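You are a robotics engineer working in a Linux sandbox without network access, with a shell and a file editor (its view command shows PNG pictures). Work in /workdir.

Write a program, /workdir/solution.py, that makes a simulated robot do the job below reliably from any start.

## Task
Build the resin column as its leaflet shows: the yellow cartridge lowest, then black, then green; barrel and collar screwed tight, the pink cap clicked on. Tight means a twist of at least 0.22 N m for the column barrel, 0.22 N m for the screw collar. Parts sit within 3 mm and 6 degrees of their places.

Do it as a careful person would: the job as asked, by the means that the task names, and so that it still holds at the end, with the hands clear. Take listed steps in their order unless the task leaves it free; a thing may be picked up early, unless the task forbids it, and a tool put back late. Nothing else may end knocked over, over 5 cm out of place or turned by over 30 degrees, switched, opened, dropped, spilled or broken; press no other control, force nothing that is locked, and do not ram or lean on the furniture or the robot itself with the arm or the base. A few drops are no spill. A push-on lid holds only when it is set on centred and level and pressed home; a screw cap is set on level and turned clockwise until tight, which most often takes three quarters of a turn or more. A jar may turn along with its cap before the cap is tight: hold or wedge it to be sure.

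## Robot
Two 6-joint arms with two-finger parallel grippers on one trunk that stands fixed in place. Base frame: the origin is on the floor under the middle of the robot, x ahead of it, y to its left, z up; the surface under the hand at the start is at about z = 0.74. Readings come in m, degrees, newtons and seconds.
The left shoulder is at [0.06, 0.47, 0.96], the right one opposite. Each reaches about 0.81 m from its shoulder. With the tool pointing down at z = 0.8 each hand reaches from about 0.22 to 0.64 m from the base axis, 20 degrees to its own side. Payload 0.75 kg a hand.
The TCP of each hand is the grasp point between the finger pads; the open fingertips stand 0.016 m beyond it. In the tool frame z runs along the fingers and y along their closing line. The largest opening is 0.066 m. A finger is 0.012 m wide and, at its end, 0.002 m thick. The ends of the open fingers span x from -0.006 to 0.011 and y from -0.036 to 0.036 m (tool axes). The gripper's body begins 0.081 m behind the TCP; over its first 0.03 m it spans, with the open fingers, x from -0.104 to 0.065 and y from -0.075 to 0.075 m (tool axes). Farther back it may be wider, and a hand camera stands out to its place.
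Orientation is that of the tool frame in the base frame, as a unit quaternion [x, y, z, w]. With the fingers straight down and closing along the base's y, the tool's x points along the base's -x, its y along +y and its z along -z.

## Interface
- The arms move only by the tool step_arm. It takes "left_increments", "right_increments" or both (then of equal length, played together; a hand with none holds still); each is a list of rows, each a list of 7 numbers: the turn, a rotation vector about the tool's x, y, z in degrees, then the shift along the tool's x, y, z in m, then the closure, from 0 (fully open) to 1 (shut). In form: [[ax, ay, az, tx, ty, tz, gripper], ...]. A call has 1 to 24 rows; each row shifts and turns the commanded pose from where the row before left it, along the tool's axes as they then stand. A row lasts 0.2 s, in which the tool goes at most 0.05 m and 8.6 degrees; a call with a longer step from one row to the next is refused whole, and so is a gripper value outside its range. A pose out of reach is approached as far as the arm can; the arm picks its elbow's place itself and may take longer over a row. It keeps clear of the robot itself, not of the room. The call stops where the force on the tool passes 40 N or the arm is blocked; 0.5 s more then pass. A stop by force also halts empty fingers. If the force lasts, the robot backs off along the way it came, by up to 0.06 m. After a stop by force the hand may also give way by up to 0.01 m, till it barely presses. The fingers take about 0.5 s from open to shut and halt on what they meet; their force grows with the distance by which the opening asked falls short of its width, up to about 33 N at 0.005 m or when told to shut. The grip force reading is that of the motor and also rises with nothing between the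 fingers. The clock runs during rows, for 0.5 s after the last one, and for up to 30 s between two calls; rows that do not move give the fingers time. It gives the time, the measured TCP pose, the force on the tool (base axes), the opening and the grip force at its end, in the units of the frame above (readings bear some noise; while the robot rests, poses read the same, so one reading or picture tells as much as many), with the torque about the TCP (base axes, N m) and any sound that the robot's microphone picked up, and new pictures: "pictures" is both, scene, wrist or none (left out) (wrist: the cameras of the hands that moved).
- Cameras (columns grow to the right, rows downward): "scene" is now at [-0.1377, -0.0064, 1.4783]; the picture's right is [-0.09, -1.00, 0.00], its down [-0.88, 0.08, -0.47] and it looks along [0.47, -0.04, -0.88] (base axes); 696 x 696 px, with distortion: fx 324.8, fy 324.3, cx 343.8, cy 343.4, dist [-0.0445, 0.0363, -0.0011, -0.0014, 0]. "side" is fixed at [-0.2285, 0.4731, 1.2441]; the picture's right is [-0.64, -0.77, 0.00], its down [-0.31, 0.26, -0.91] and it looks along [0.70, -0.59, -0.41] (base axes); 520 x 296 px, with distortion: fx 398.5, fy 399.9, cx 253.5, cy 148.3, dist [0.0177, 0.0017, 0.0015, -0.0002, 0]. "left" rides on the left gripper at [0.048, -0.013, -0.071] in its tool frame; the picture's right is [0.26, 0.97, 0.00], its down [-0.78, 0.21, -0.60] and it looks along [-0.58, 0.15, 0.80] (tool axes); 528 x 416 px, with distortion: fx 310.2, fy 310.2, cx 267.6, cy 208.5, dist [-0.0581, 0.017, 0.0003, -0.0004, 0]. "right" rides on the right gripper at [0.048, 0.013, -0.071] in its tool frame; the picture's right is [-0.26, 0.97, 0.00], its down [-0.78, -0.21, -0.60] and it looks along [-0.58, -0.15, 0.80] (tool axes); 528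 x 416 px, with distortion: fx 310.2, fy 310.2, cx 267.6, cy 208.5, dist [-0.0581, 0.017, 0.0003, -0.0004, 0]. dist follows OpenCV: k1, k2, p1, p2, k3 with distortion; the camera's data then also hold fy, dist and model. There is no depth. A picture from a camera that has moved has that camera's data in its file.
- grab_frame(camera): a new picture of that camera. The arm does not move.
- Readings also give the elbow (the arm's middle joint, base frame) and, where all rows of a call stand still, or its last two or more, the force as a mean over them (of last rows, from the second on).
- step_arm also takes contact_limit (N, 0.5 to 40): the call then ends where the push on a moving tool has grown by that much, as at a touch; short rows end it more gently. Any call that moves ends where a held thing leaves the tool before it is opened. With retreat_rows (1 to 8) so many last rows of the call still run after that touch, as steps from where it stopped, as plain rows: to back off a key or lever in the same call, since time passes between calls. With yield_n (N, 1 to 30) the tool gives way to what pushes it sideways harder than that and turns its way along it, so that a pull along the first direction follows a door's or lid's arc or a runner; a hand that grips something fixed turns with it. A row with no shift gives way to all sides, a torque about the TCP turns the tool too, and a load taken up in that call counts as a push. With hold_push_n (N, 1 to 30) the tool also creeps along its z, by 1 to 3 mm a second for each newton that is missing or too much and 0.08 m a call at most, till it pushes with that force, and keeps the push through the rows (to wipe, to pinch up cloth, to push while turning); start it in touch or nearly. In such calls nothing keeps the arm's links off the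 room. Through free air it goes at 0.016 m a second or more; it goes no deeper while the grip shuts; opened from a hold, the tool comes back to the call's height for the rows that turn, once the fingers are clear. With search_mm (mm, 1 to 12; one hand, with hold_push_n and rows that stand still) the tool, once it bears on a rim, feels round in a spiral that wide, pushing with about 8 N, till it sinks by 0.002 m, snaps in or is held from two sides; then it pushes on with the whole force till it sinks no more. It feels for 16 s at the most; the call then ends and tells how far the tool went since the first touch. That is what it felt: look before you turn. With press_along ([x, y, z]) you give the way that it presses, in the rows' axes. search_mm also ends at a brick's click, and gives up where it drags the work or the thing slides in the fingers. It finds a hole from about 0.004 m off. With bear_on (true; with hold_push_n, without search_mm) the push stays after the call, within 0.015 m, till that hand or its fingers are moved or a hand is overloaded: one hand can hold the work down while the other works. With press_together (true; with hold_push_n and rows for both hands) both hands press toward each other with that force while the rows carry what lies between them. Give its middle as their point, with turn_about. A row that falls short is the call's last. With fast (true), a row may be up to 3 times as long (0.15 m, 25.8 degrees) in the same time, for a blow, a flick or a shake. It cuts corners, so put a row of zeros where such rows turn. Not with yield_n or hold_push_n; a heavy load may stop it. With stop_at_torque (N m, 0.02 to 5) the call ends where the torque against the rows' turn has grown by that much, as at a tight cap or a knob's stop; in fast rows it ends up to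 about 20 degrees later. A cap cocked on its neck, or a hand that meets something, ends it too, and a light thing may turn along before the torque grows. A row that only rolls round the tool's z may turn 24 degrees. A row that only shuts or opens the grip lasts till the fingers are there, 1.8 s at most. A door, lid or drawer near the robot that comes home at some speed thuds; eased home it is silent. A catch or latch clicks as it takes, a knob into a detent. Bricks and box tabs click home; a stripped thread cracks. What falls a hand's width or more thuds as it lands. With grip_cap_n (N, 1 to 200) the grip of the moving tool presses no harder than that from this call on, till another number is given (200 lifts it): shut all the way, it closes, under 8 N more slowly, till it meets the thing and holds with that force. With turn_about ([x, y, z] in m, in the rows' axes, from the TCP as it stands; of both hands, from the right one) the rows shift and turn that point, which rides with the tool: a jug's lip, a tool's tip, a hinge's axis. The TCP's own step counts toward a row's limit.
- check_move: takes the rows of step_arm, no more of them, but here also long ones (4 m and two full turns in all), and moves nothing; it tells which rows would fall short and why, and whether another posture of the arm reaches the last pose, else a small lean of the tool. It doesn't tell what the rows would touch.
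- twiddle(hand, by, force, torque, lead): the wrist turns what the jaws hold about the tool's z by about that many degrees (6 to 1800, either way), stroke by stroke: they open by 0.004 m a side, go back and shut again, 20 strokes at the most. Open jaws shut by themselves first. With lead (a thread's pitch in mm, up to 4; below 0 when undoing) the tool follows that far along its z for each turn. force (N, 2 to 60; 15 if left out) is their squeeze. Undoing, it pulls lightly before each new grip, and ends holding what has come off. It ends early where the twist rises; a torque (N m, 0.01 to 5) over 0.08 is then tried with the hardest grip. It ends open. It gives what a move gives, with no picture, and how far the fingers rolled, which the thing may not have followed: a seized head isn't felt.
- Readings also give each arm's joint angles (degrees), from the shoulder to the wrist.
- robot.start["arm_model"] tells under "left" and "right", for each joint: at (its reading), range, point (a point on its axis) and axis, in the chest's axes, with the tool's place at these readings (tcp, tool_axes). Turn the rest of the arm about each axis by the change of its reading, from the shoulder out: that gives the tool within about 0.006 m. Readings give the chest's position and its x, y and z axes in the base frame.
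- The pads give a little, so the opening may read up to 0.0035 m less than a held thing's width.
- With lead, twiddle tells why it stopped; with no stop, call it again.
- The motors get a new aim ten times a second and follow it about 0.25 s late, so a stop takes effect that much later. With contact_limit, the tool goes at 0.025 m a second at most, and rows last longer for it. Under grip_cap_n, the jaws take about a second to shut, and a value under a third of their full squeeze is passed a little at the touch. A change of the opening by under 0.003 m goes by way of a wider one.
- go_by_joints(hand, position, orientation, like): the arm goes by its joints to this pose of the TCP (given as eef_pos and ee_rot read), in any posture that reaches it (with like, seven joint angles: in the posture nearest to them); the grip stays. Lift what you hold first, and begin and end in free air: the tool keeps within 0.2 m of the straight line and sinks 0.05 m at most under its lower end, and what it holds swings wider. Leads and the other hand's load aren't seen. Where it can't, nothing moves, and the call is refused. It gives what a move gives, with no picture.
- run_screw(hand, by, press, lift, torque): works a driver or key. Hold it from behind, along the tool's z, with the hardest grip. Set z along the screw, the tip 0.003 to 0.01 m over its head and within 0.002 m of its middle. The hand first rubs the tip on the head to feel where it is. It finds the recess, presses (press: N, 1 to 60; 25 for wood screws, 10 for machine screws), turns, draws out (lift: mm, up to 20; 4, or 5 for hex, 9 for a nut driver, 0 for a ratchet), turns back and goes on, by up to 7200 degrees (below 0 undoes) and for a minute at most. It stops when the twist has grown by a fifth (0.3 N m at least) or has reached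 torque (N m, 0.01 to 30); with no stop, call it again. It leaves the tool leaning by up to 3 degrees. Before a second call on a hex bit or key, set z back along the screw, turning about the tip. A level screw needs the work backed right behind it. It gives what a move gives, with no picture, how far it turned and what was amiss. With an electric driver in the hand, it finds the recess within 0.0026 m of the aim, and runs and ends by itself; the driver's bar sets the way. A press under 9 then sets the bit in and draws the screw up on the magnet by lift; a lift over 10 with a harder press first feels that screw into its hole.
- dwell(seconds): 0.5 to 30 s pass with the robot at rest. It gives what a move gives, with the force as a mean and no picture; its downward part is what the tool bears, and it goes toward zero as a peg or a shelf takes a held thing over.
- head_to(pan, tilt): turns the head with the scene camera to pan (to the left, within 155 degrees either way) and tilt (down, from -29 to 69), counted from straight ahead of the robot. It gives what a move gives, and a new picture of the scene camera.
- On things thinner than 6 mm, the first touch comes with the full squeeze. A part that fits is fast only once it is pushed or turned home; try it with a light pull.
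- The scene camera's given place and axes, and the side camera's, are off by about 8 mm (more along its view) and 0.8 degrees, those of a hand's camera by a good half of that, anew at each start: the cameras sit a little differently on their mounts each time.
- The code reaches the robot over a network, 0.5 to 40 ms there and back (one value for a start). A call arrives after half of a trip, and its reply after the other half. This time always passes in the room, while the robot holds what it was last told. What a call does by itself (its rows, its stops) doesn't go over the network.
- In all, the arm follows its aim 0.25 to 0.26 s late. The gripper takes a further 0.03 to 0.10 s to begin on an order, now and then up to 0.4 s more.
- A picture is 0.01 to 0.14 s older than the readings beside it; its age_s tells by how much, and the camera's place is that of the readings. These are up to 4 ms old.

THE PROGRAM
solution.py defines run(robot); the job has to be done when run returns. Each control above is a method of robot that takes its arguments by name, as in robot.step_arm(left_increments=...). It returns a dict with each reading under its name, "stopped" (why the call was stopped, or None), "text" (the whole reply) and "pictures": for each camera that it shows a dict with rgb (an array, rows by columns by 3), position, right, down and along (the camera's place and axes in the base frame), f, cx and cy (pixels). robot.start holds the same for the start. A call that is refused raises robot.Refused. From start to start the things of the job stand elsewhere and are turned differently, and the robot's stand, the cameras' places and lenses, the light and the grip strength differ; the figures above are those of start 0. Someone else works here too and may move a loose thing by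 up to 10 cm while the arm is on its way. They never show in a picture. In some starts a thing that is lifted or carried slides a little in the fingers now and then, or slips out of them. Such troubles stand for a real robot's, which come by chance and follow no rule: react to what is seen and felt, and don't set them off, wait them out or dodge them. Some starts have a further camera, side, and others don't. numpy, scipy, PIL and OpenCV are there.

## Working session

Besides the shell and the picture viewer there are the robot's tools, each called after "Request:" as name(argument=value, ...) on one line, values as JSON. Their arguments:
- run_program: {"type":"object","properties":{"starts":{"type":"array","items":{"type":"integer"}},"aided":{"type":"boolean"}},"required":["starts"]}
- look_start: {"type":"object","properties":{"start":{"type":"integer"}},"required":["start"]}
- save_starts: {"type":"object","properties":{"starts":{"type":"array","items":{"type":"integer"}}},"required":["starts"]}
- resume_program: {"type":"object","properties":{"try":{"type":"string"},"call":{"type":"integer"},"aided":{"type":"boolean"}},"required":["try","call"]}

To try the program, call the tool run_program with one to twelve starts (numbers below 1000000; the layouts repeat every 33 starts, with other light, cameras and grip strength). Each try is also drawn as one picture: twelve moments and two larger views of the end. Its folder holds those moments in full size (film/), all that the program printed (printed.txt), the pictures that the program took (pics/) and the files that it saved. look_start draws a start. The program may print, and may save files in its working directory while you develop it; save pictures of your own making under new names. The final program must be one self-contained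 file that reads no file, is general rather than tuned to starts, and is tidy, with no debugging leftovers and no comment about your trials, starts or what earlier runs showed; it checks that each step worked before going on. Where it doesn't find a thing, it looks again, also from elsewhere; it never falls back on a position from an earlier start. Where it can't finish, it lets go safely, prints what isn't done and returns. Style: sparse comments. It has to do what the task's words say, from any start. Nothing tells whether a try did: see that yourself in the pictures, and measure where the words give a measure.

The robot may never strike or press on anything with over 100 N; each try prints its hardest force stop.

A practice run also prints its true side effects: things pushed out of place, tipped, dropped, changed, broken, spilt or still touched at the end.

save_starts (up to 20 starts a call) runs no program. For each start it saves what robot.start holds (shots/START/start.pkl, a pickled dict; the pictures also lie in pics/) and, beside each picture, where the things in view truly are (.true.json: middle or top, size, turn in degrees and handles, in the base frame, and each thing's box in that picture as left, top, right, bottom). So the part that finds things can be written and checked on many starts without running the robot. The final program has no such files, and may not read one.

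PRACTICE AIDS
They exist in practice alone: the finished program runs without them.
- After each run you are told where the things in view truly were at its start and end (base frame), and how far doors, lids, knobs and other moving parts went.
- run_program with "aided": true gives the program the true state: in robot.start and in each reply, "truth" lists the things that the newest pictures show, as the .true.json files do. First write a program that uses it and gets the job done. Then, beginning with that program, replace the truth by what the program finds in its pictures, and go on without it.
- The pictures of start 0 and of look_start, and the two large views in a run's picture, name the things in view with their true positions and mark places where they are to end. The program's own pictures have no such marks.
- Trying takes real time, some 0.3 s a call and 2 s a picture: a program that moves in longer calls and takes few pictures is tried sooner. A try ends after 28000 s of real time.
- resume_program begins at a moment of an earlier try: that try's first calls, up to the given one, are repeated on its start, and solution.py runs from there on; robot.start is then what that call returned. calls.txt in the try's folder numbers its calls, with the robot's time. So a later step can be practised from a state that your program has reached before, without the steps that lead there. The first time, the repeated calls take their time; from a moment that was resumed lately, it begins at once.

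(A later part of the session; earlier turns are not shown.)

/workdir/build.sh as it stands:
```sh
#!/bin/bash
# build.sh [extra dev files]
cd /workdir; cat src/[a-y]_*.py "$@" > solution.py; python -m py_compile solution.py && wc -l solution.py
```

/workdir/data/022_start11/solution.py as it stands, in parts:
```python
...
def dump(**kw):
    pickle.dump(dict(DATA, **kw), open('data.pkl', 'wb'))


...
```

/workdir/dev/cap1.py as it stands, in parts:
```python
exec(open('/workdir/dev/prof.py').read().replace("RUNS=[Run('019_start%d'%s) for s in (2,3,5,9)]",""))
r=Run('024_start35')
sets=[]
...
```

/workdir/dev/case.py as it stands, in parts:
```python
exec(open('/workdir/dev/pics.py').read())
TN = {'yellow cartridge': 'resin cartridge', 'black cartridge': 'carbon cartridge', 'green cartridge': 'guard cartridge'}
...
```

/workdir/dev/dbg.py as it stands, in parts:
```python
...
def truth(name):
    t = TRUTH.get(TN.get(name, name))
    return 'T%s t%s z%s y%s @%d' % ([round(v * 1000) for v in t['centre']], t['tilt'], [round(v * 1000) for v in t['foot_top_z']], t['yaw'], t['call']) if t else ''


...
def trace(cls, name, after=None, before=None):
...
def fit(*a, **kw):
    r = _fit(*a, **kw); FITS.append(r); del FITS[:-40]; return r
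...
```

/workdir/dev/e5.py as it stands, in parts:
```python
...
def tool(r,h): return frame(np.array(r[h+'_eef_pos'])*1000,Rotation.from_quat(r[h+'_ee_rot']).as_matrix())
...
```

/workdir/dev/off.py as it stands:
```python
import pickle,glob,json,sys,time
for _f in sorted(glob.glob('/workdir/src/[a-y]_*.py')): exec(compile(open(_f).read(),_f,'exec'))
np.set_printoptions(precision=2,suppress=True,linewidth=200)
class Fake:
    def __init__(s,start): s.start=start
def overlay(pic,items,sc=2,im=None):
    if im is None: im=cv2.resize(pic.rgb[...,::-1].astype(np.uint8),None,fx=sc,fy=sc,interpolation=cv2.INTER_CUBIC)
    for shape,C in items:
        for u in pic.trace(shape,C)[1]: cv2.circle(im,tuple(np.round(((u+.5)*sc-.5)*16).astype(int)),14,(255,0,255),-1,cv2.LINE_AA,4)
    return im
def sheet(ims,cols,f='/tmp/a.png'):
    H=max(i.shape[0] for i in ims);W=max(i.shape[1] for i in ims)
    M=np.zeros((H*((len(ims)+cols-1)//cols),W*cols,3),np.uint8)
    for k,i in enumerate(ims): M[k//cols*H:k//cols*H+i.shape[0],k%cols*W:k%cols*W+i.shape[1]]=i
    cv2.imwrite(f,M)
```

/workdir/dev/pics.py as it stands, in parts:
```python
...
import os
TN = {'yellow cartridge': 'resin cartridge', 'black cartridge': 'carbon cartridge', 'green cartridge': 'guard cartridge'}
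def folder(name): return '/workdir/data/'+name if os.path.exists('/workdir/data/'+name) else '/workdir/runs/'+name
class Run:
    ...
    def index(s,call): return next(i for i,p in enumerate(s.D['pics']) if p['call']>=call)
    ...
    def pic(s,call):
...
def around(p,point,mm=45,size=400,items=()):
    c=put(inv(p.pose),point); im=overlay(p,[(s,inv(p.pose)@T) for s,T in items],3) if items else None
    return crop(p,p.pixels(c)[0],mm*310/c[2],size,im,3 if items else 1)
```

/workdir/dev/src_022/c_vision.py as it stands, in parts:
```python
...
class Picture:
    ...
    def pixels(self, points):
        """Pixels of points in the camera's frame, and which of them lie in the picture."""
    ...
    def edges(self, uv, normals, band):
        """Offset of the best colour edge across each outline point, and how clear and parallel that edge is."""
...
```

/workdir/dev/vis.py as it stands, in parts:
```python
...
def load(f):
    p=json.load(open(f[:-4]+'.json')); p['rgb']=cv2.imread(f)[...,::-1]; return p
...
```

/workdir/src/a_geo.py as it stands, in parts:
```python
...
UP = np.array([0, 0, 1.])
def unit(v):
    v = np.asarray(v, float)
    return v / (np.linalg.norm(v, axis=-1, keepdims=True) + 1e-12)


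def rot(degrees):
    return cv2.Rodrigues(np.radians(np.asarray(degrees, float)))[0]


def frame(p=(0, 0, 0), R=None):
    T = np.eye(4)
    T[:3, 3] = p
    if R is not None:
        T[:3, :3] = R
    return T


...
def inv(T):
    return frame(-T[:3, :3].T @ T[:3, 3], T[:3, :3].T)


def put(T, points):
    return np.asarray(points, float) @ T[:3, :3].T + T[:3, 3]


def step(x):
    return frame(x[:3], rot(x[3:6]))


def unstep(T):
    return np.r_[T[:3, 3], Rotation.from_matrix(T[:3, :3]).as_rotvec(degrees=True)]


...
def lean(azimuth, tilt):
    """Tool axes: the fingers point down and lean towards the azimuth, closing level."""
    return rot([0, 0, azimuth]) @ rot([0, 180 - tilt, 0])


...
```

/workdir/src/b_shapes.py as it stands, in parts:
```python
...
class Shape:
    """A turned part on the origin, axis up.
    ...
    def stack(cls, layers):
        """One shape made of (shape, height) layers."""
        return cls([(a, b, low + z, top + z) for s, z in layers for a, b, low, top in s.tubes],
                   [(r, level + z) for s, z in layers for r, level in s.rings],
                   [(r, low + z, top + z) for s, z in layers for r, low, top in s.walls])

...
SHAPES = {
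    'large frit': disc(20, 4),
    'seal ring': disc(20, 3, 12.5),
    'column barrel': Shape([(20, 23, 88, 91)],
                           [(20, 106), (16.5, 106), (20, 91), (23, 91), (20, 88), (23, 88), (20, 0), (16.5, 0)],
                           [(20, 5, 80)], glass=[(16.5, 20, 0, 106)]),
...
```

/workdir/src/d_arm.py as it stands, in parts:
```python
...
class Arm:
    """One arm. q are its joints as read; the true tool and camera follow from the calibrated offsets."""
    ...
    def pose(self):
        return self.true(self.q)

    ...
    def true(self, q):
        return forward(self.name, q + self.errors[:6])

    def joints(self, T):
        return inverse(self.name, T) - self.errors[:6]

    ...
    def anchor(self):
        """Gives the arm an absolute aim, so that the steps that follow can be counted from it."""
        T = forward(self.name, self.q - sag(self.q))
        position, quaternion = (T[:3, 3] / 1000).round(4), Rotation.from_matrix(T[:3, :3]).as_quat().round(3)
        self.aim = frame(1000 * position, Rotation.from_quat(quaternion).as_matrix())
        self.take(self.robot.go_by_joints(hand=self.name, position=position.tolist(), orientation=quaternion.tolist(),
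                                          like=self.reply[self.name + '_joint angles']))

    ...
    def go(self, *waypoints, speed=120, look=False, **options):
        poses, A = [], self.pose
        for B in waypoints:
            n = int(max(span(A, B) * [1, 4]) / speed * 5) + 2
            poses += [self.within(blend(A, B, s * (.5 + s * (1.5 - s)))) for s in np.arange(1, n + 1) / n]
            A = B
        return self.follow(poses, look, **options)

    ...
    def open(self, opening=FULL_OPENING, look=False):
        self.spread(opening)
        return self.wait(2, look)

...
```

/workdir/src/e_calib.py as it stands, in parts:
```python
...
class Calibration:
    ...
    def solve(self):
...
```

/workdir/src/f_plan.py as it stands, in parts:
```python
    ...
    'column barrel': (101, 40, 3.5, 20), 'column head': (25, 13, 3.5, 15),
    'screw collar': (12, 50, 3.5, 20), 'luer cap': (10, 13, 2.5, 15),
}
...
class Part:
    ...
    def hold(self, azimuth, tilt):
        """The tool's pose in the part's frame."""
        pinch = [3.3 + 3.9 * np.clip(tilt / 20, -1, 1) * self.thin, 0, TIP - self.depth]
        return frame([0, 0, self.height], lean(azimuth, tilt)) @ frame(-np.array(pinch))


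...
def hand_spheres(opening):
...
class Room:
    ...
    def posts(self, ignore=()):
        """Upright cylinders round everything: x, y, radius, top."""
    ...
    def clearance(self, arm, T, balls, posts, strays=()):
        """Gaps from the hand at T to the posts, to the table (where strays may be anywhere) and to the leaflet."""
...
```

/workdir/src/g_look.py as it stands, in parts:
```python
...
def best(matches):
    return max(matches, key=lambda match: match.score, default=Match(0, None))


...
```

View /tmp/a.png

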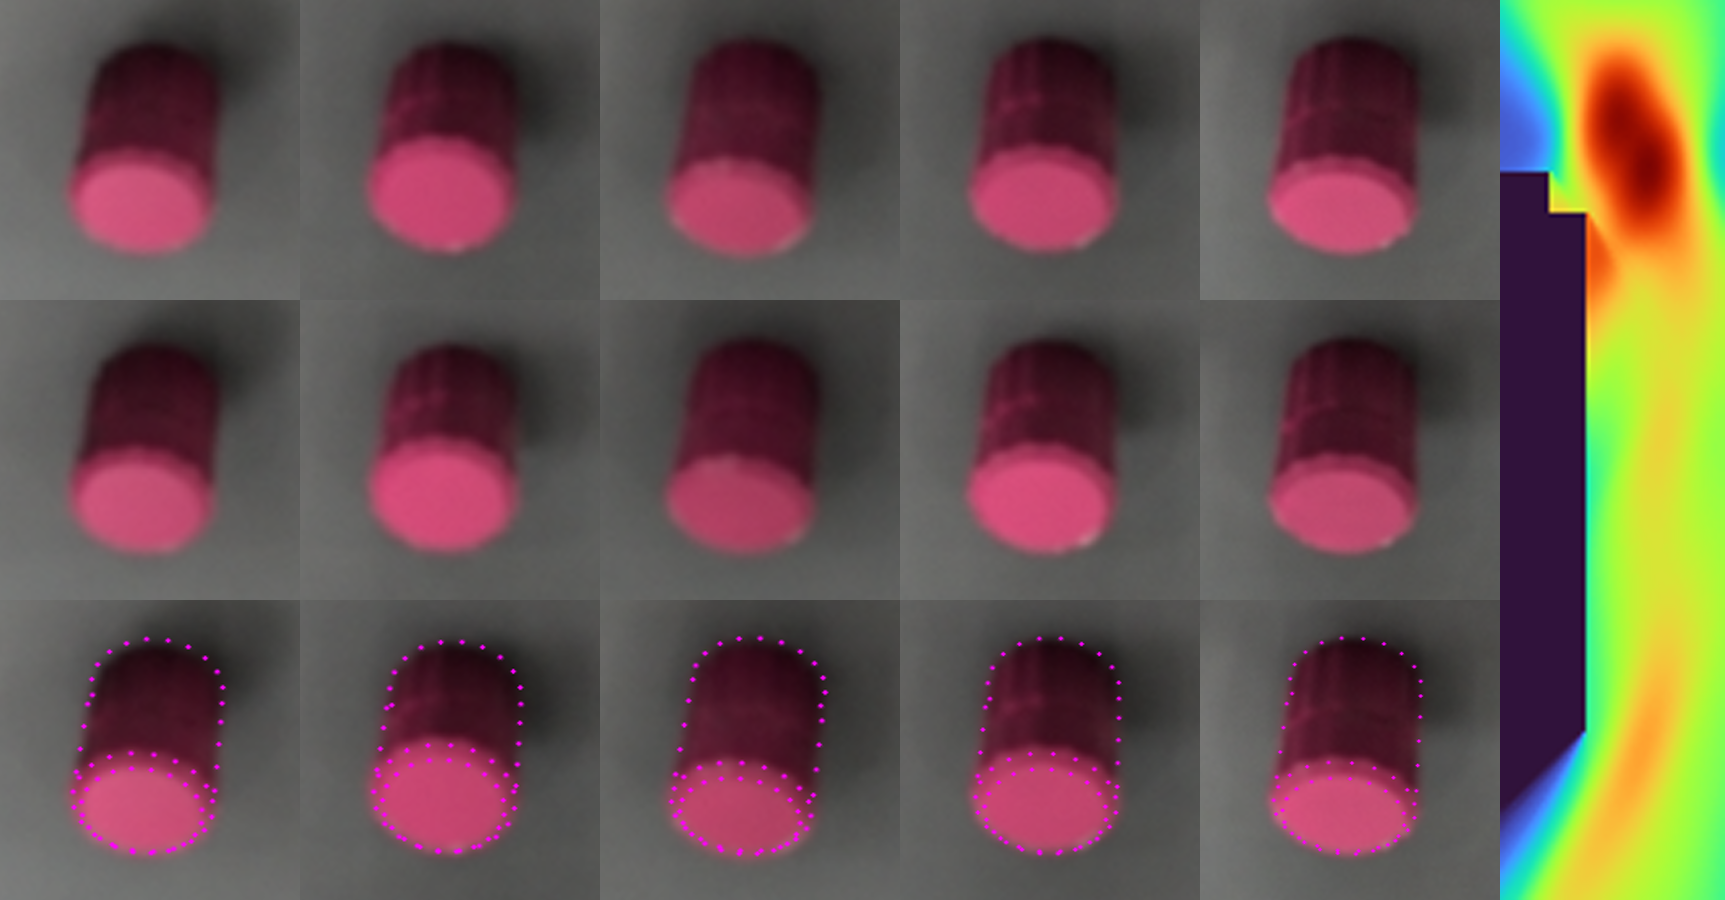

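```bash
cd /workdir; for s in 2 3 5 9; do echo == $s; sed -n '/plan luer/,$p' runs/019_start$s/log.txt | cut -c1-220 | head -24; done; cat > dev/cap2.py <<'E'
exec(open('/workdir/dev/pics.py').read())
r=Run('024_start35')
calls=(313,376,395,411,430,446,462,480,518,534,550)
def mk(rings,wall=6.5): return Shape([(0,6.5,8,15),(3.3,6.5,.5,8),(0,5.8,8,16)],rings,[(wall,2,14)])
models={'old':SHAPES['luer cap'],
 'a':mk([(5.8,16),(6.5,15.1),(6.5,8.6),(6.4,.4)]),
 'b':mk([(5.8,16),(6.5,15.1),(6.5,9),(6.4,0)]),
 'c':mk([(5.8,16),(6.5,15.1),(6.4,0)]),
 'd':mk([(5.8,16),(6.5,8),(6.4,0)]),
 'e':mk([(5.8,16),(6.5,9),(6.4,0)]),
 }
ps=[r.pic(c) for c in calls]
for k,sh in models.items():
    rows=[]
    for p in ps:
        g=p.load[1]; p.load=None; tool=p.arm.true(p.q)
        m=best(fit(sh,[p],g@step([x,0,z,0,a,0]),[4,.7,4,1,8,.01],(6,3,2,2),camera=p.mount) for x,z,a in product((-1.5,1.5),(-1.5,1.5),(-4,0)))
        t=p.meta['truth']['luer cap']; W=tool@m.pose
        rows.append([m.score,np.degrees((tool@g)[:3,0]@UP-W[:3,0]@UP)*0+np.degrees(-W[2,0]),np.degrees(W[2,1]),put(W,[0,0,8])[2]-np.mean(t['foot_top_z'])*1000,m.pose[1,3]])
    rows=np.array(rows); print(k,rows.mean(0),rows.std(0))
ims=[around(p,put(p.arm.true(p.q)@r.pic(c).load[1],[0,0,8]),13,450) for p,c in zip(ps,calls)]
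sheet(ims[:8],4)
E
python dev/cap2.py
```

```text
== 2
== 3
[764 1322] plan luer cap (np.float64(18.149997110875205), 15, -30, -30)
[765 1327] seen luer cap [463.6  230.53 748.87] [-1.39  1.77 -0.14] 0.66 T[461, 220, 757] t0 z[749, 765] @765
[766 1329] seen luer cap [463.7  230.53 748.74] [ 0.1  -0.   -0.13] 0.73 T[461, 220, 757] t0 z[749, 765] @766
[769 1334] at part [-2.44  1.49 -1.49] True 1 [ 0.21  0.03 -0.37 -0.05  0.14 -0.09]
[770 1336] shut 11.9 12.1 [ 0.07  0.55 -0.38 -0.29  0.18 -0.18]
[771 1338] in hand [ 0.35  0.01  0.11 -0.03  0.11  0.  ] 0.38 11.9 T[460, 220, 781] t0 z[773, 789] @771
[772 1342] in hand [ 0.04 -0.04 -0.01 -0.09 -0.   -0.  ] 0.54 11.9 T[519, 120, 963] t0 z[955, 971] @772
[772 1342] target [-0.06 -0.1   0.04  0.    0.    0.  ] 0.3
[773 1344] in hand [-0.17 -0.04  0.09 -0.04  0.18 -0.  ] 0.5 11.9 T[523, 119, 960] t1 z[952, 969] @773
[773 1344] target [-0.04 -0.1   0.05  0.    0.   -0.  ] 0.27
[774 1346]    REPLY None heard: snap
[774 1346] lower 193 [  0.3   -0.39 195.67  -0.15   0.14] [-3.7, 2.7, -0.6] 
[784 1358] settled False 10 [  0.65  -0.4  194.56   0.13   0.21]
[785 1360] lower 187 [  0.73  -0.52 194.48  -0.97   0.63] [-0.8, 1.1, 3.9] T[521, 119, 953] t0 z[945, 961] @785
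[786 1361] in hand [ 0.36  0.1   0.51 -0.05  0.37  0.  ] 0.64 11.9 T[520, 120, 954] t1 z[945, 962] @786
[787 1363] lower 193 [  0.78  -0.64 195.49  -0.22   0.22] [6.4, -3.1, 1.3] 
[797 1375] settled False 10 [ -0.72  -0.07 195.8   -0.04   0.4 ]
[798 1377] lower 187 [  1.03  -0.95 195.22  -0.73   0.54] [-6.0, 3.9, 1.6] T[520, 119, 953] t1 z[945, 961] @798
[799 1379] in hand [ 0.28  0.32 -0.01  0.06  0.18  0.  ] 0.55 11.9 T[519, 120, 954] t2 z[946, 962] @799
[800 1380] lower 193 [  0.83  -0.13 195.34  -0.52   0.28] [7.8, -5.4, 5.6] 
[810 1392] settled False 10 [  0.64  -0.69 195.3   -0.62   0.36]
[811 1394] lower 187 [  1.45  -1.28 194.88  -0.76   0.71] [1.0, -1.8, 5.4] T[520, 119, 953] t1 z[945, 961] @811
[812 1396] in hand [ 0.35  0.39  0.06  0.03 -0.02  0.  ] 0.46 11.9 T[519, 119, 953] t2 z[945, 962] @812
[813 1398] lower 193 [  0.49  -0.9  195.01  -0.27   0.39] [-0.2, -0.7, -0.5] 
== 5
== 9
[660 1180] plan luer cap (np.float64(24.82297368632007), 35, -45, -45)
[661 1186] seen luer cap [474.38 -63.4  749.33] [0.89 6.39 0.1 ] 0.69 T[462, -70, 756] t0 z[748, 764] @661
[662 1188] seen luer cap [474.44 -63.4  749.02] [ 0.06 -0.01 -0.3 ] 0.56 T[462, -70, 756] t0 z[748, 764] @662
[669 1197] at part [ 1.34 -0.59  1.46] True 5 [-0.38  0.1  -0.77 -0.15  0.24  0.2 ]
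[670 1199] shut 12.0 12.4 [-0.41  0.02 -0.97 -0.03  0.18  0.22]
[671 1201] in hand [0.61 0.44 0.23 0.01 0.65 0.  ] 0.6 12.0 T[461, -66, 776] t1 z[768, 784] @671
[672 1206] in hand [-0.07 -0.14  0.06 -0.02  0.73  0.  ] 0.6 12.0 T[470, 122, 963] t0 z[955, 971] @672
[672 1206] target [-0.17  0.29 -0.01 -0.    0.   -0.  ] 0.22
[673 1208] in hand [-0.01 -0.   -0.01 -0.06  0.55  0.  ] 0.61 12.0 T[469, 120, 955] t1 z[947, 963] @673
[673 1208] target [-0.09 -0.01 -0.01 -0.    0.    0.  ] 0.26
[674 1210] lower 193 [  1.47  -0.64 195.48  -0.1    0.09] [2.4, -1.5, -0.5] 
[684 1221] settled False 10 [  0.78  -0.44 193.64   0.43  -0.88]
[685 1223] lower 187 [  0.65   0.28 188.58  -0.32  -0.13] [0.3, -1.9, -0.7] T[469, 121, 946] t2 z[938, 954] @685
[686 1225] in hand [-0.04 -0.04 -0.05 -0.08  0.38  0.  ] 0.67 12.0 T[468, 120, 952] t2 z[944, 961] @686
[687 1227] lower 193 [  1.01  -0.77 195.62  -0.3    0.2 ] [3.2, -2.9, 1.6] 
[692 1232] settled True 5 [  0.32   0.18 192.13   0.85  -0.47]
[693 1234] lower 187 [  0.48  -0.58 186.71  -0.03   0.19] [5.2, -3.9, 0.6] T[469, 120, 944] t2 z[936, 953] @693
[694 1236] lower 183 [  0.36   0.3  183.91   0.    -0.1 ] [-0.1, -1.2, 0.3] T[468, 121, 941] t2 z[933, 950] @694
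[696 1238] push 4 [ -2.09   3.14 178.53   0.59  -0.82] [0.8, 0.5, 2.5] T[466, 124, 936] t1 z[928, 944] @696
[698 1240] push 8 [ -7.14   8.12 163.95   2.22  -2.16] [0.8, 0.1, 2.6] T[461, 129, 922] t1 z[914, 930] @698
[700 1242] push 12 [-11.02  10.98 157.17   2.76  -2.99] [2.0, -2.3, 10.6] T[458, 131, 915] t1 z[907, 923] @700
[702 1244] push 18 [-13.3   13.23 152.72   2.96  -3.61] [3.8, -3.8, 17.9] T[456, 132, 915] t2 z[907, 923] @702
[704 1246] push 24 [-13.02  13.35 151.87   2.71  -3.81] [4.7, -4.5, 31.6] T[456, 132, 915] t3 z[907, 923] @704
[706 1249]    REPLY None heard: thud
old [ 0.49  3.85  0.39 -2.86  0.37] [0.03 2.53 0.98 1.11 0.13]Traceback (most recent call last):
  File "/workdir/dev/cap2.py", line 16, in <module>
    g=p.load[1]; p.load=None; tool=p.arm.true(p.q)
      ~~~~~~^^^
TypeError: 'NoneType' object is not subscriptable
```

View /tmp/a.png

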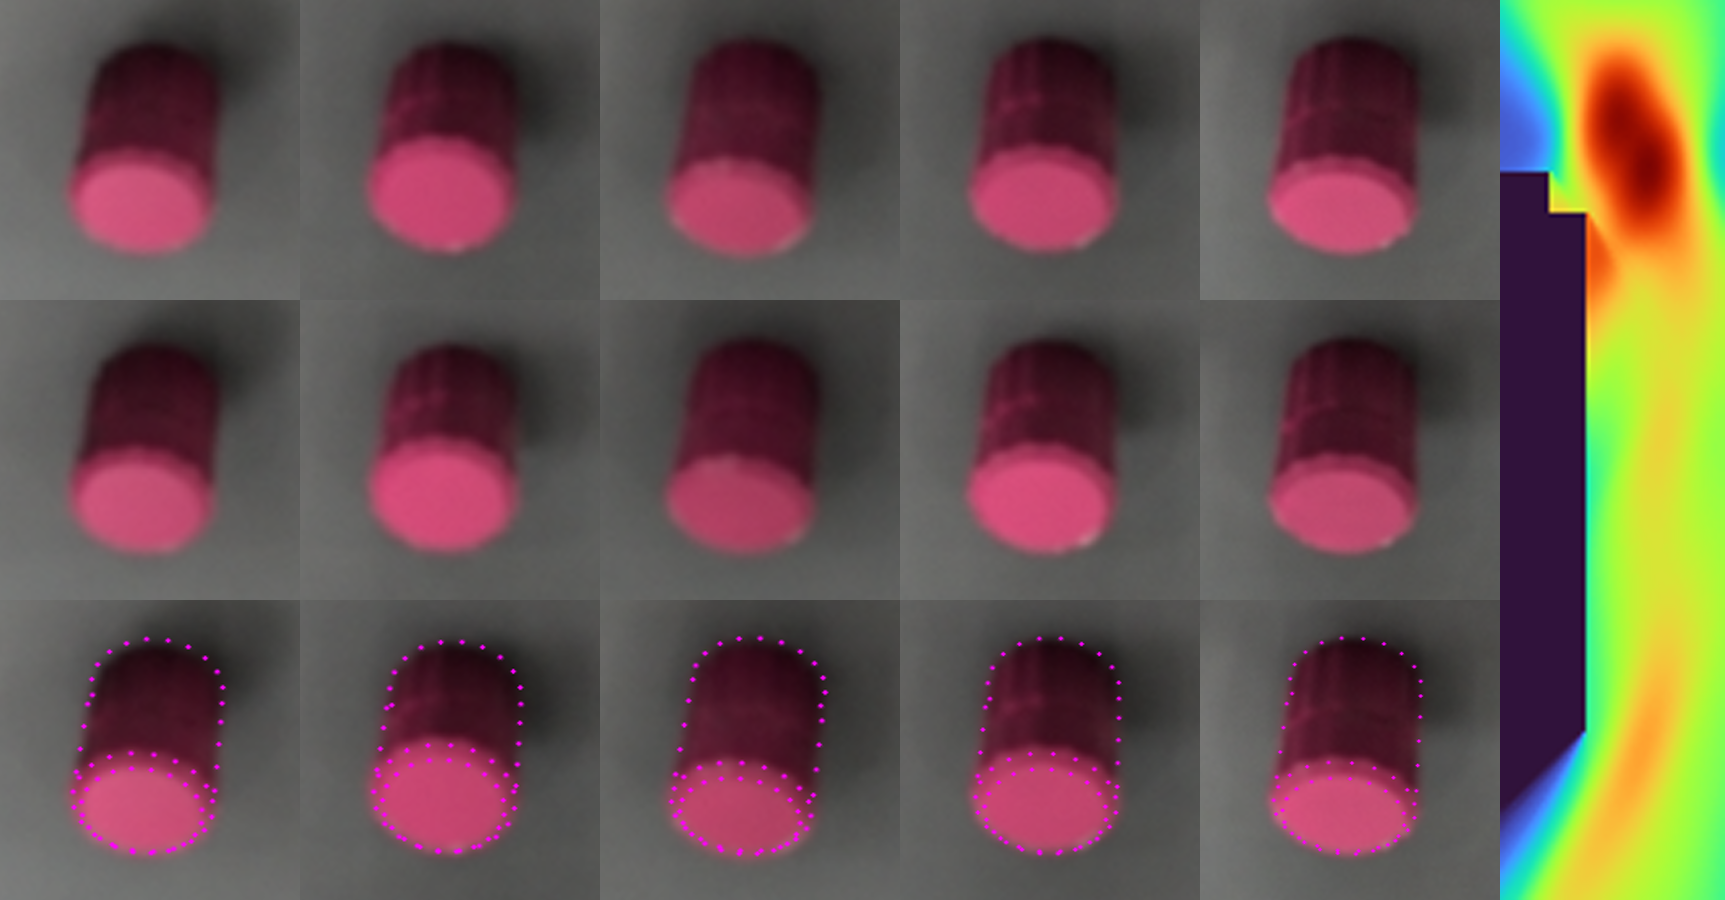

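```bash
cd /workdir; python - <<'E'
exec(open('/workdir/dev/pics.py').read())
D=pickle.load(open('runs/019_start3/data.pkl','rb'))
for p in D['pics']:
    if p['call'] in (772,773,785,786,798,811) or p is D['pics'][-1]:
        t=p['truth']; print(p['call'],[(k,t[k]['centre'],t[k]['foot_top_z'],t[k]['tilt']) for k in ('luer cap','column head','screw collar') if k in t])
E
sed -i 's/g=p.load\[1\]; p.load=None;/g=p.meta["grasp"]; p.load=None;/' dev/cap2.py; python dev/cap2.py
```

```text
old [ 0.49  3.85  0.39 -2.86  0.37] [0.03 2.53 0.98 1.11 0.13]
a [ 0.56  0.94  0.42 -1.44  0.26] [0.03 0.34 0.9  0.75 0.07]
b [ 0.55  0.28  0.41 -1.93  0.34] [0.03 0.33 0.87 0.74 0.06]
c [ 0.6   0.27  0.41 -1.91  0.34] [0.03 0.33 0.86 0.73 0.06]
d [ 0.6   0.65  0.38 -2.23  0.36] [0.04 0.17 0.85 0.66 0.06]
e [ 0.6   0.67  0.38 -2.27  0.37] [0.04 0.17 0.85 0.66 0.06]Traceback (most recent call last):
  File "<stdin>", line 5, in <module>
KeyError: 'truth'
```

View /tmp/a.png

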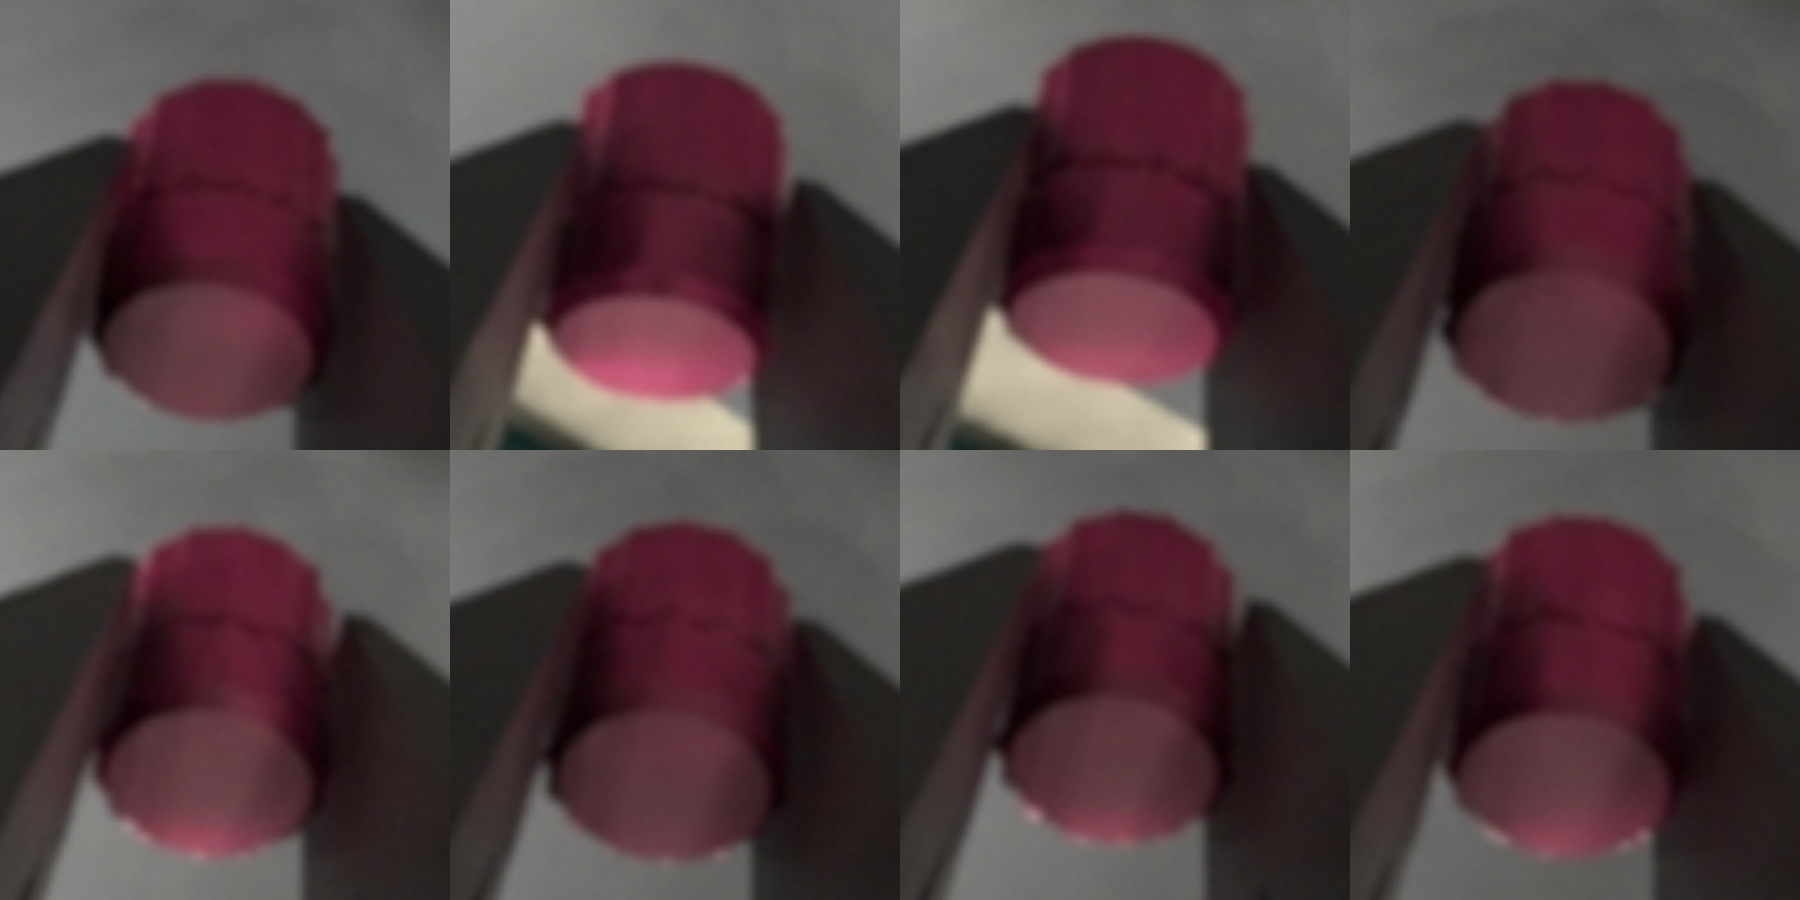

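```bash
cd /workdir; grep -n "column head" runs/019_start3/log.txt | tail -4 | cut -c1-200; grep -n "screw collar" runs/019_start3/log.txt | tail -2 | cut -c1-200;  cat > dev/cap3.py <<'E'
exec(open('/workdir/dev/pics.py').read())
r=Run('024_start35')
calls=(313,376,395,411,430,446,462,480,518,534,550)
ps=[r.pic(c) for c in calls]
def mk(rings,wall): return Shape([(0,6.5,8,15),(3.3,6.5,.5,8),(0,5.7,8,16)],rings,[(wall,2,14)])
rings=[[5.7,16],[6.4,15.1],[6.4,8.5],[6.4,.3]]; wall=6.4
# poses: upright, true height, only x,y free
for it in range(4):
    sh=mk([tuple(x) for x in rings],wall); Ts=[]
    for p in ps:
        g=p.meta['grasp']; p.load=None; tool=p.arm.true(p.q); t=p.meta['truth']['luer cap']
        W=best(fit(sh,[p],g@step([x,0,z,0,0,0]),[4,.7,4,1,2,.01],(6,3,2,2),camera=p.mount) for x,z in product((-1.5,1.5),(-1.5,1.5))).pose
        W=tool@W; eye=p.pose[:3,3]; c=put(W,[0,0,8]); z=np.mean(t['foot_top_z'])*1000-.6
        c2=eye+(c-eye)*(z-eye[2])/(c[2]-eye[2]); W=frame(c2-c)@W
        Ts.append(W)
    print('y',np.mean([(inv(p.arm.true(p.q))@W)[1,3] for p,W in zip(ps,Ts)]))
    for k,(rr,zz) in enumerate(rings):
        H=np.diag([3.,3]); g=np.zeros(2); n=0; ag=[]
        for p,W in zip(ps,Ts):
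            C=inv(p.pose)@W; one=Shape(sh.tubes,[(rr,zz)]); pts,uv,nrm=p.trace(one,C); off,sure=p.edges(uv,nrm,2)
            J=np.stack([((p.pixels(put(C,pts+.1*d))[0]-uv)*nrm).sum(1)*10 for d in (unit(pts*[1,1,0]),UP)],1)
            w=sure**2/(1+(2*off)**2); H+=J.T@(w[:,None]*J); g+=J.T@(w*off); ag+=list(sure*np.exp(-(off/1.5)**2))
        d=np.linalg.solve(H,g); rings[k]=[rr+d[0],zz+d[1]]; print('  ',np.round(rings[k],2),round(np.mean(ag),2),end='')
    offs=[]
    for p,W in zip(ps,Ts):
        C=inv(p.pose)@W; pts,uv,nrm=p.trace(sh,C); m=(abs(np.hypot(*pts[:,:2].T)-wall)<1e-3); off,sure=p.edges(uv[m],nrm[m],2)
        J=((p.pixels(put(C,pts[m]+.1*unit(pts[m]*[1,1,0])))[0]-uv[m])*nrm[m]).sum(1)*10; offs+=list((off/J)[sure>.6])
    wall+=np.median(offs); print(' wall',round(wall,2),len(offs))
E
python dev/cap3.py
```

```text
221:[379 668] plan column head (np.float64(5.9336240669702045), 15, -15, -30)
222:[380 672] seen column head [578.91 334.99 749.42] [-0.91 -0.17 -0.58] 0.83 T[577, 323, 770] t0 z[749, 791] @380
223:[381 674] seen column head [578.84 335.09 749.12] [-0.08  0.11 -0.31] 0.73 T[577, 323, 770] t0 z[749, 791] @381
255:[463 795] seen screw collar [333.95  88.93 740.59] [-0.9   0.88 -0.42] 0.78 T[328, 80, 750] t0 z[740, 760] @463
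256:[464 796] seen screw collar [333.9   89.02 740.47] [-0.06  0.09 -0.12] 0.77 T[328, 80, 750] t0 z[740, 760] @464
y 0.16271503340331347
   [ 5.63 15.94] 0.71   [ 6.4  15.08] 0.46   [6.47 8.59] 0.22   [6.24 0.11] 0.82 wall 6.33 147
y 0.18513382611826562
   [ 5.6  15.91] 0.74   [ 6.4  15.06] 0.47   [6.49 8.65] 0.21   [ 6.13 -0.05] 0.86Traceback (most recent call last):
  File "/workdir/dev/cap3.py", line 26, in <module>
    C=inv(p.pose)@W; pts,uv,nrm=p.trace(sh,C); m=(abs(np.hypot(*pts[:,:2].T)-wall)<1e-3); off,sure=p.edges(uv[m],nrm[m],2)
                                                                                                   ~~~~~~~^^^^^^^^^^^^^^^^
  File "/workdir/src/c_vision.py", line 96, in edges
    before, middle, after = (self.sample(comb + s * (normals[:, ::-1] * [-1, 1])[:, None]) for s in (-1.4, 0, 1.4))
    ^^^^^^^^^^^^^^^^^^^^^
  File "/workdir/src/c_vision.py", line 96, in <genexpr>
    before, middle, after = (self.sample(comb + s * (normals[:, ::-1] * [-1, 1])[:, None]) for s in (-1.4, 0, 1.4))
                             ~~~~~~~~~~~^^^^^^^^^^^^^^^^^^^^^^^^^^^^^^^^^^^^^^^^^^^^^^^^^^
  File "/workdir/src/c_vision.py", line 54, in sample
    return cv2.remap(self.rgb if image is None else image, uv[..., 0], uv[..., 1], cv2.INTER_LINEAR,
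           ~~~~~~~~~^^^^^^^^^^^^^^^^^^^^^^^^^^^^^^^^^^^^^^^^^^^^^^^^^^^^^^^^^^^^^^^^^^^^^^^^^^^^^^^^
                     borderMode=cv2.BORDER_REPLICATE)
                     ^^^^^^^^^^^^^^^^^^^^^^^^^^^^^^^^
cv2.error: OpenCV(4.12.0) /io/opencv/modules/imgproc/src/imgwarp.cpp:1703: error: (-215:Assertion failed) !_map1.empty() in function 'remap'
```

```bash
cd /workdir; ls runs/024_start35 runs/024_start35/film; grep -n "^35[0-9]\|^34[5-9]" runs/024_start35/calls.txt | cut -c1-160 | head; cat > /tmp/v.py <<'E'
import cv2,glob,numpy as np
fs=sorted(glob.glob('/workdir/runs/024_start35/film/*'))
ims=[cv2.imread(f) for f in fs]; print([i.shape for i in ims][:3])
h=min(i.shape[0] for i in ims); 
sel=[cv2.resize(i,(600,int(600*i.shape[0]/i.shape[1]))) for i in ims[:12]]
cv2.imwrite('/tmp/a.png',np.vstack([np.hstack(sel[k:k+3]) for k in (0,3,6)]))
E
python /tmp/v.py
```

```text
runs/024_start35:
calls.txt
data.pkl
film
film.png
log.txt
pics
printed.txt
solution.py

runs/024_start35/film:
00_0s.png
01_43s.png
02_82s.png
03_172s.png
04_238s.png
05_375s.png
06_519s.png
07_753s.png
08_882s.png
09_1102s.png
10_1291s.png
11_1519s.png
345:345 821.5 s step_arm
346:346 823.3 s step_arm
347:347 825.5 s step_arm
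348:348 826.6 s step_arm
349:349 827.8 s step_arm
350:350 828.9 s step_arm
351:351 830.2 s step_arm
352:352 831.4 s step_arm
353:353 832.5 s step_arm
354:354 833.7 s step_arm
[(400, 640, 3), (400, 640, 3), (400, 640, 3)]
```

View /tmp/a.png

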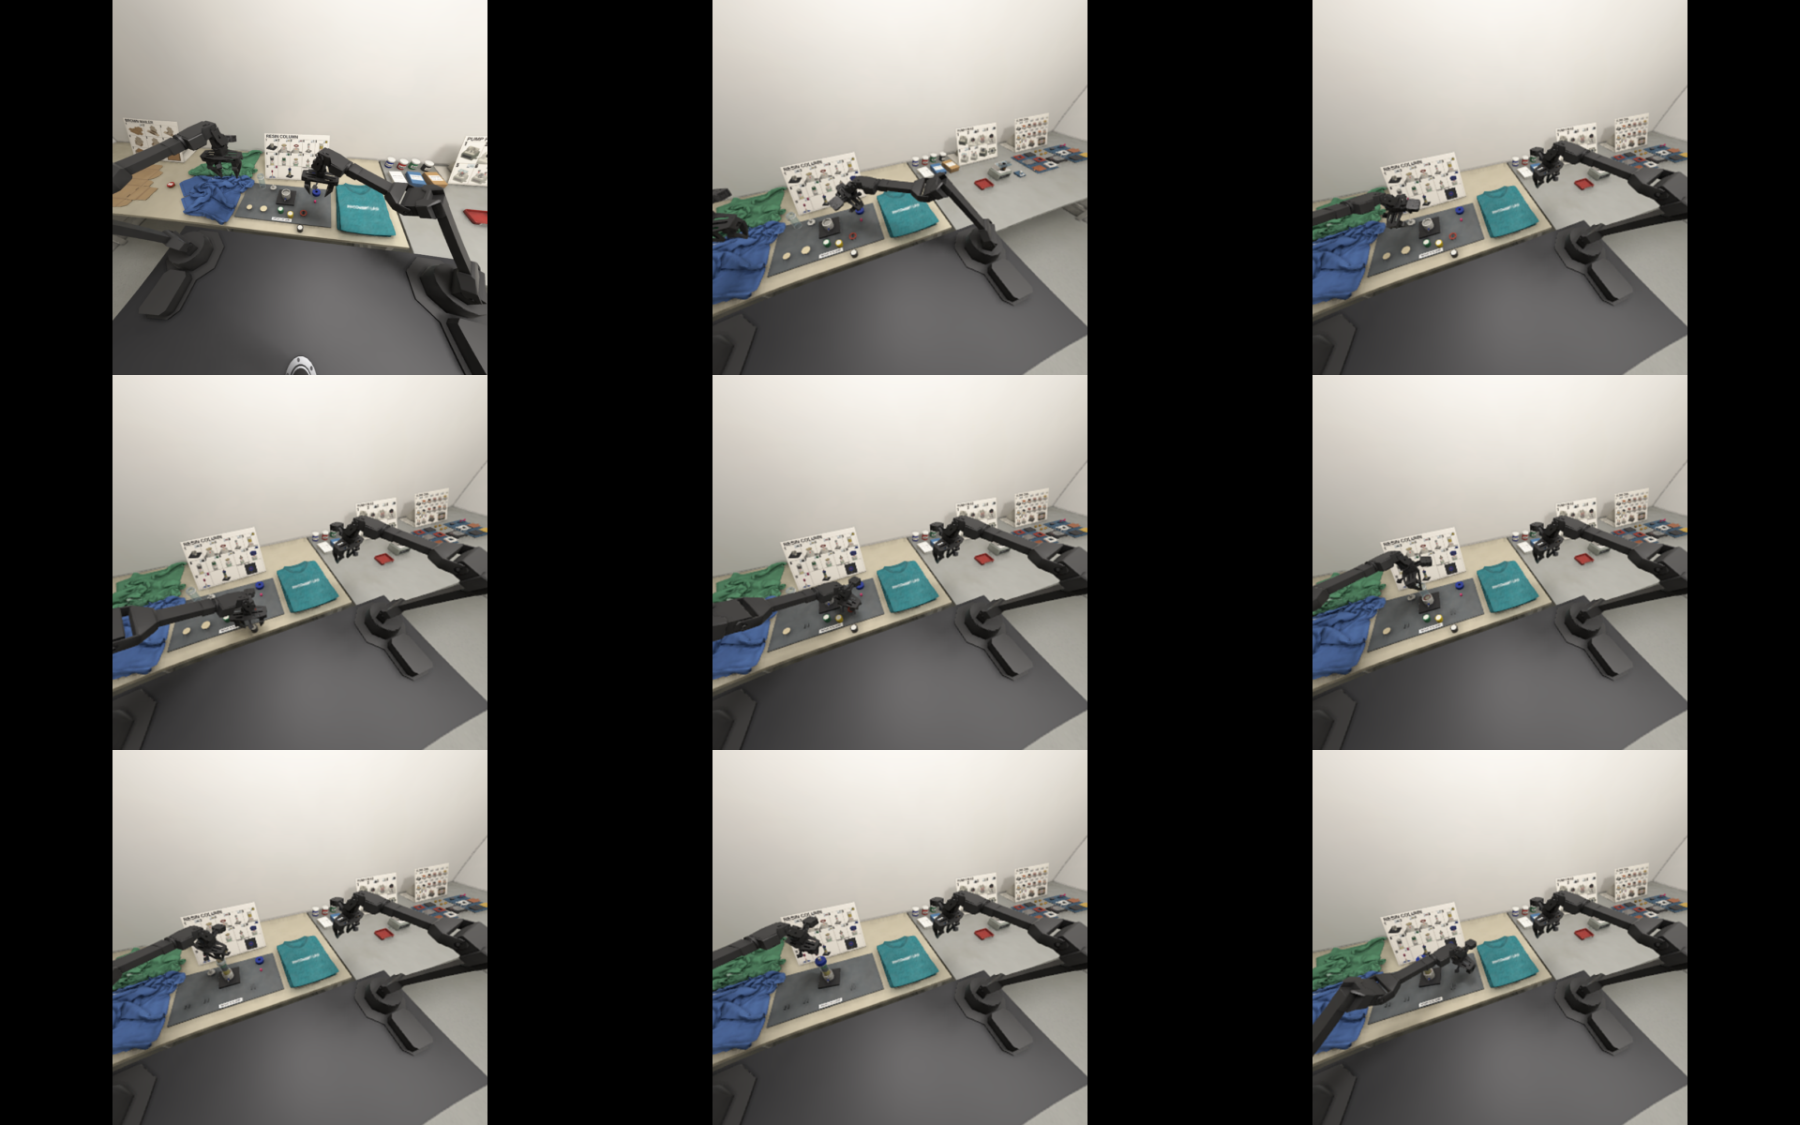

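```bash
cd /workdir; sed -n '/PLAN black/,$p' data/024_start4/log.txt | cut -c1-200 | head -24; cat > /tmp/v.py <<'E'
exec(open('/workdir/dev/pics.py').read())
for name,text,k in (('024_start4','PLAN black',0),('024_start35','PLAN luer',1)):
    r=Run(name); c=r.calls(text)[k]; l=[l for l in r.log if text in l][k]; print(l)
    i=r.index(c+1)
    room=r.room(c+1); part=room.by['black cartridge' if k==0 else 'luer cap']
    w=l.split(); tilt=int(w[w.index('tilt')+1]); az=int(w[w.index('az')+1])
    T=part.pose@part.hold(az,tilt)
    p=r.pic(c+1); arm=p.arm
    print('target',T[:3,3],T[:3,2],T[:3,0],'q',arm.joints(T),'clear',room.clearance(arm,T,hand_spheres(part.opening),room.posts([part])))
    for j in range(i,i+3):
        m=r.D['pics'][j]; A=arm.true(m['q']); print(m['call'],m['q'],A[:3,3],A[:3,2])
    print('corner',put(T,[[-104,0,-81],[-104,0,-111],[65,0,-81],[0,75,-81],[0,-75,-81]]))
E
python /tmp/v.py; python - <<'E'
import pickle
s=pickle.load(open('/workdir/shots/0/start.pkl','rb'))
m=s['arm_model']['left']; print(m.keys() if isinstance(m,dict) else m)
print(m)
E
```

```text
[216 555] PLAN black cartridge  left cost 64 tilt 45 az 0 turn -70 sweep 0 none
[219 568] seen black cartridge 0.31 [271.   54.6 753.8] tilt 90.2 [-2.55  0.22 -2.31] T[272, 54, 756] t90 z[734, 778] y91.0 @219
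[220 569] seen black cartridge 0.31 [270.5  54.6 754.3] tilt 89.9 [-0.49 -0.    0.39] T[272, 54, 756] t90 z[734, 778] y91.0 @220
[231 580] settle False [-9.58  1.65 78.71]
[232 583] shut 15 [-0.08 -0.63 -0.69] open 0.6
[232 583] SETBACK the black cartridge is not in the fingers
[232 583] let go black cartridge
[234 586] LOCATE black cartridge
[240 614] closely black cartridge [272.  55. 756.] 0.37 [272.3  54.5 753.5] tilt 91.5 T[272, 54, 756] t90 z[734, 778] y91.0 @240
[240 614] place black cartridge [272.3  54.5 755.5] tilt 91.5 T[272, 54, 756] t90 z[734, 778] y91.0 @240
[240 614] PLAN black cartridge  left cost 63 tilt 45 az 0 turn -70 sweep 0 none
[242 628] seen black cartridge 0.28 [271.1  54.6 753. ] tilt 89.9 [-1.21  0.09 -2.94] T[272, 54, 756] t90 z[734, 778] y91.0 @242
[243 632] seen black cartridge 0.32 [270.6  54.7 753.7] tilt 89.8 [-0.53  0.11  0.68] T[272, 54, 756] t90 z[734, 778] y91.0 @243
[254 644] settle False [-12.9   -0.95  78.95]
[255 647] shut 15 [0.08 0.2  0.1 ] open 0.7
[255 647] SETBACK the black cartridge is not in the fingers
[255 647] let go black cartridge
[257 651] LOCATE black cartridge
[263 679] closely black cartridge [273.  54. 753.] 0.35 [272.4  54.4 753.3] tilt 91.9 T[272, 54, 756] t90 z[734, 778] y91.0 @263
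[263 679] place black cartridge [272.4  54.4 755.6] tilt 91.9 T[272, 54, 756] t90 z[734, 778] y91.0 @263
[263 679] PLAN black cartridge  left cost 64 tilt 45 az 0 turn -70 sweep 0 none
[265 694] seen black cartridge 0.30 [270.9  54.8 753.1] tilt 89.9 [-1.48  0.36 -3.01] T[272, 54, 756] t90 z[734, 778] y91.0 @265
[266 696] seen black cartridge 0.30 [270.7  54.8 753.5] tilt 89.7 [-0.24 -0.07  0.34] T[272, 54, 756] t90 z[734, 778] y91.0 @266
[277 708] settle False [-13.18  -1.58  81.17]
[216 555] PLAN black cartridge  left cost 64 tilt 45 az 0 turn -70 sweep 0 none
target [253.74  53.89 761.95] [ 0.73  0.02 -0.68] [0.68 0.02 0.73] q [-85.18  54.06  89.94  67.69  52.54  45.29] clear [np.float64(86.45389546331275), np.float64(10.150271472687434), np.float64(327.98941912479154)]
219 [-89.63  41.89  91.18  59.25  60.53  54.82] [220.81  52.33 847.51] [ 0.73  0.02 -0.68]
220 [-87.59  42.15  90.93  58.54  58.86  57.1 ] [232.36  53.49 842.96] [ 0.71  0.03 -0.7 ]
235 [-67.76  25.67  66.62   8.09  92.64  27.46] [ 240.63  102.97 1026.59] [ 0.03  0.13 -0.99]
corner [[123.59  50.33 741.32]
 [101.69  49.73 761.81]
 [238.98  53.48 864.75]
 [196.65 -22.7  817.28]
 [192.55 127.24 817.28]]
[343 812] PLAN luer cap  left cost 80 tilt 45 az 0 turn -6 sweep 0 none
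target [378.53 185.91 762.23] [ 0.03 -0.68 -0.73] [ 0.03 -0.73  0.68] q [-26.38  45.16 108.65 -86.61  37.46 -38.7 ] clear [np.float64(14.161137033798763), np.float64(1.694303873056453), np.float64(176.49205327266236)]
345 [-21.81  38.11 112.6  -78.51  39.68 -43.84] [376.12 217.11 793.58] [ 0.03 -0.68 -0.74]
346 [-24.9   42.97 110.62 -84.39  38.2  -39.17] [374.16 197.45 770.33] [ 0.03 -0.68 -0.73]
359 [-25.32  42.37 107.78 -80.84  40.42 -42.75] [381.49 185.42 784.83] [ 0.01 -0.7  -0.71]
corner [[372.32 317.06 750.53]
 [371.35 337.5  772.47]
 [378.17 193.61 865.8 ]
 [301.   237.54 821.46]
 [450.83 244.65 821.46]]
dict_keys(['at', 'range', 'point', 'axis', 'slides', 'tcp', 'tool_axes'])
{'at': [43.6, 19.62, 0.0, 80.89, -0.04, 80.46, 43.38], 'range': [[-175.0, 175.0], [-104.0, 70.0], [0.0, 0.0], [2.0, 178.0], [-175.0, 175.0], [-105.0, 126.0], [-175.0, 175.0]], 'point': [[0.06, 0.47, -0.048], [0.06, 0.47, 0.0], [0.06, 0.47, 0.0], [0.1736, 0.3619, 0.2626], [0.316, 0.2262, 0.2261], [0.3872, 0.1584, 0.2079], [0.3859, 0.1597, 0.1032]], 'axis': [[0.0, 0.0, -1.0], [0.6896, 0.7241, 0.0], [0.0, 0.0, 0.0], [0.6896, 0.7241, 0.0], [-0.712, 0.6781, 0.1823], [0.6897, 0.7241, 0.0007], [0.0117, -0.0121, 0.9999]], 'slides': [False, False, False, False, False, False, False], 'tcp': [0.3849, 0.1609, 0.0082], 'tool_axes': [[-0.9999, 0.0031, 0.0109], [0.0032, 0.9999, 0.0121], [-0.0109, 0.0121, -0.9999]]}
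```

```bash
cd /workdir; cat > dev/probe.py <<'E'


import pickle
def run(robot):
    arms = [Arm(robot, n) for n in ('left', 'right')]
    for arm in arms:
        arm.anchor()
        arm.go(frame([330, arm.side * 400, 1030], lean(-15 * arm.side, 10)), speed=220)
    out = []
    for arm in arms:
        for y, z, az, tilt, roll in product((-100, 0, 100, 200), (760, 830, 950), (0, -45), (0, 25, 45), (0, 180)):
            if arm.side < 0 and (z != 760 or roll): continue
            Ts = [frame([x, y * arm.side, z], lean(az * arm.side, tilt) @ rot([0, 0, roll * .9])) for x in [400] + list(range(400, 55, -15))]
            A, rows = arm.aim, []
            for B in Ts:
                x = unstep(inv(A) @ B); rows.append([*x[3:].tolist(), *(x[:3] / 1000).tolist(), 0.]); A = B
            try:
                r = robot.check_move(**{arm.name + '_increments': rows})
                out.append((arm.name, Ts, r['text']))
            except robot.Refused as e:
                out.append((arm.name, Ts, 'REFUSED ' + str(e)))
    pickle.dump(out, open('probe.pkl', 'wb'))
E
./build.sh dev/probe.py
```

```text
1594 solution.py
```

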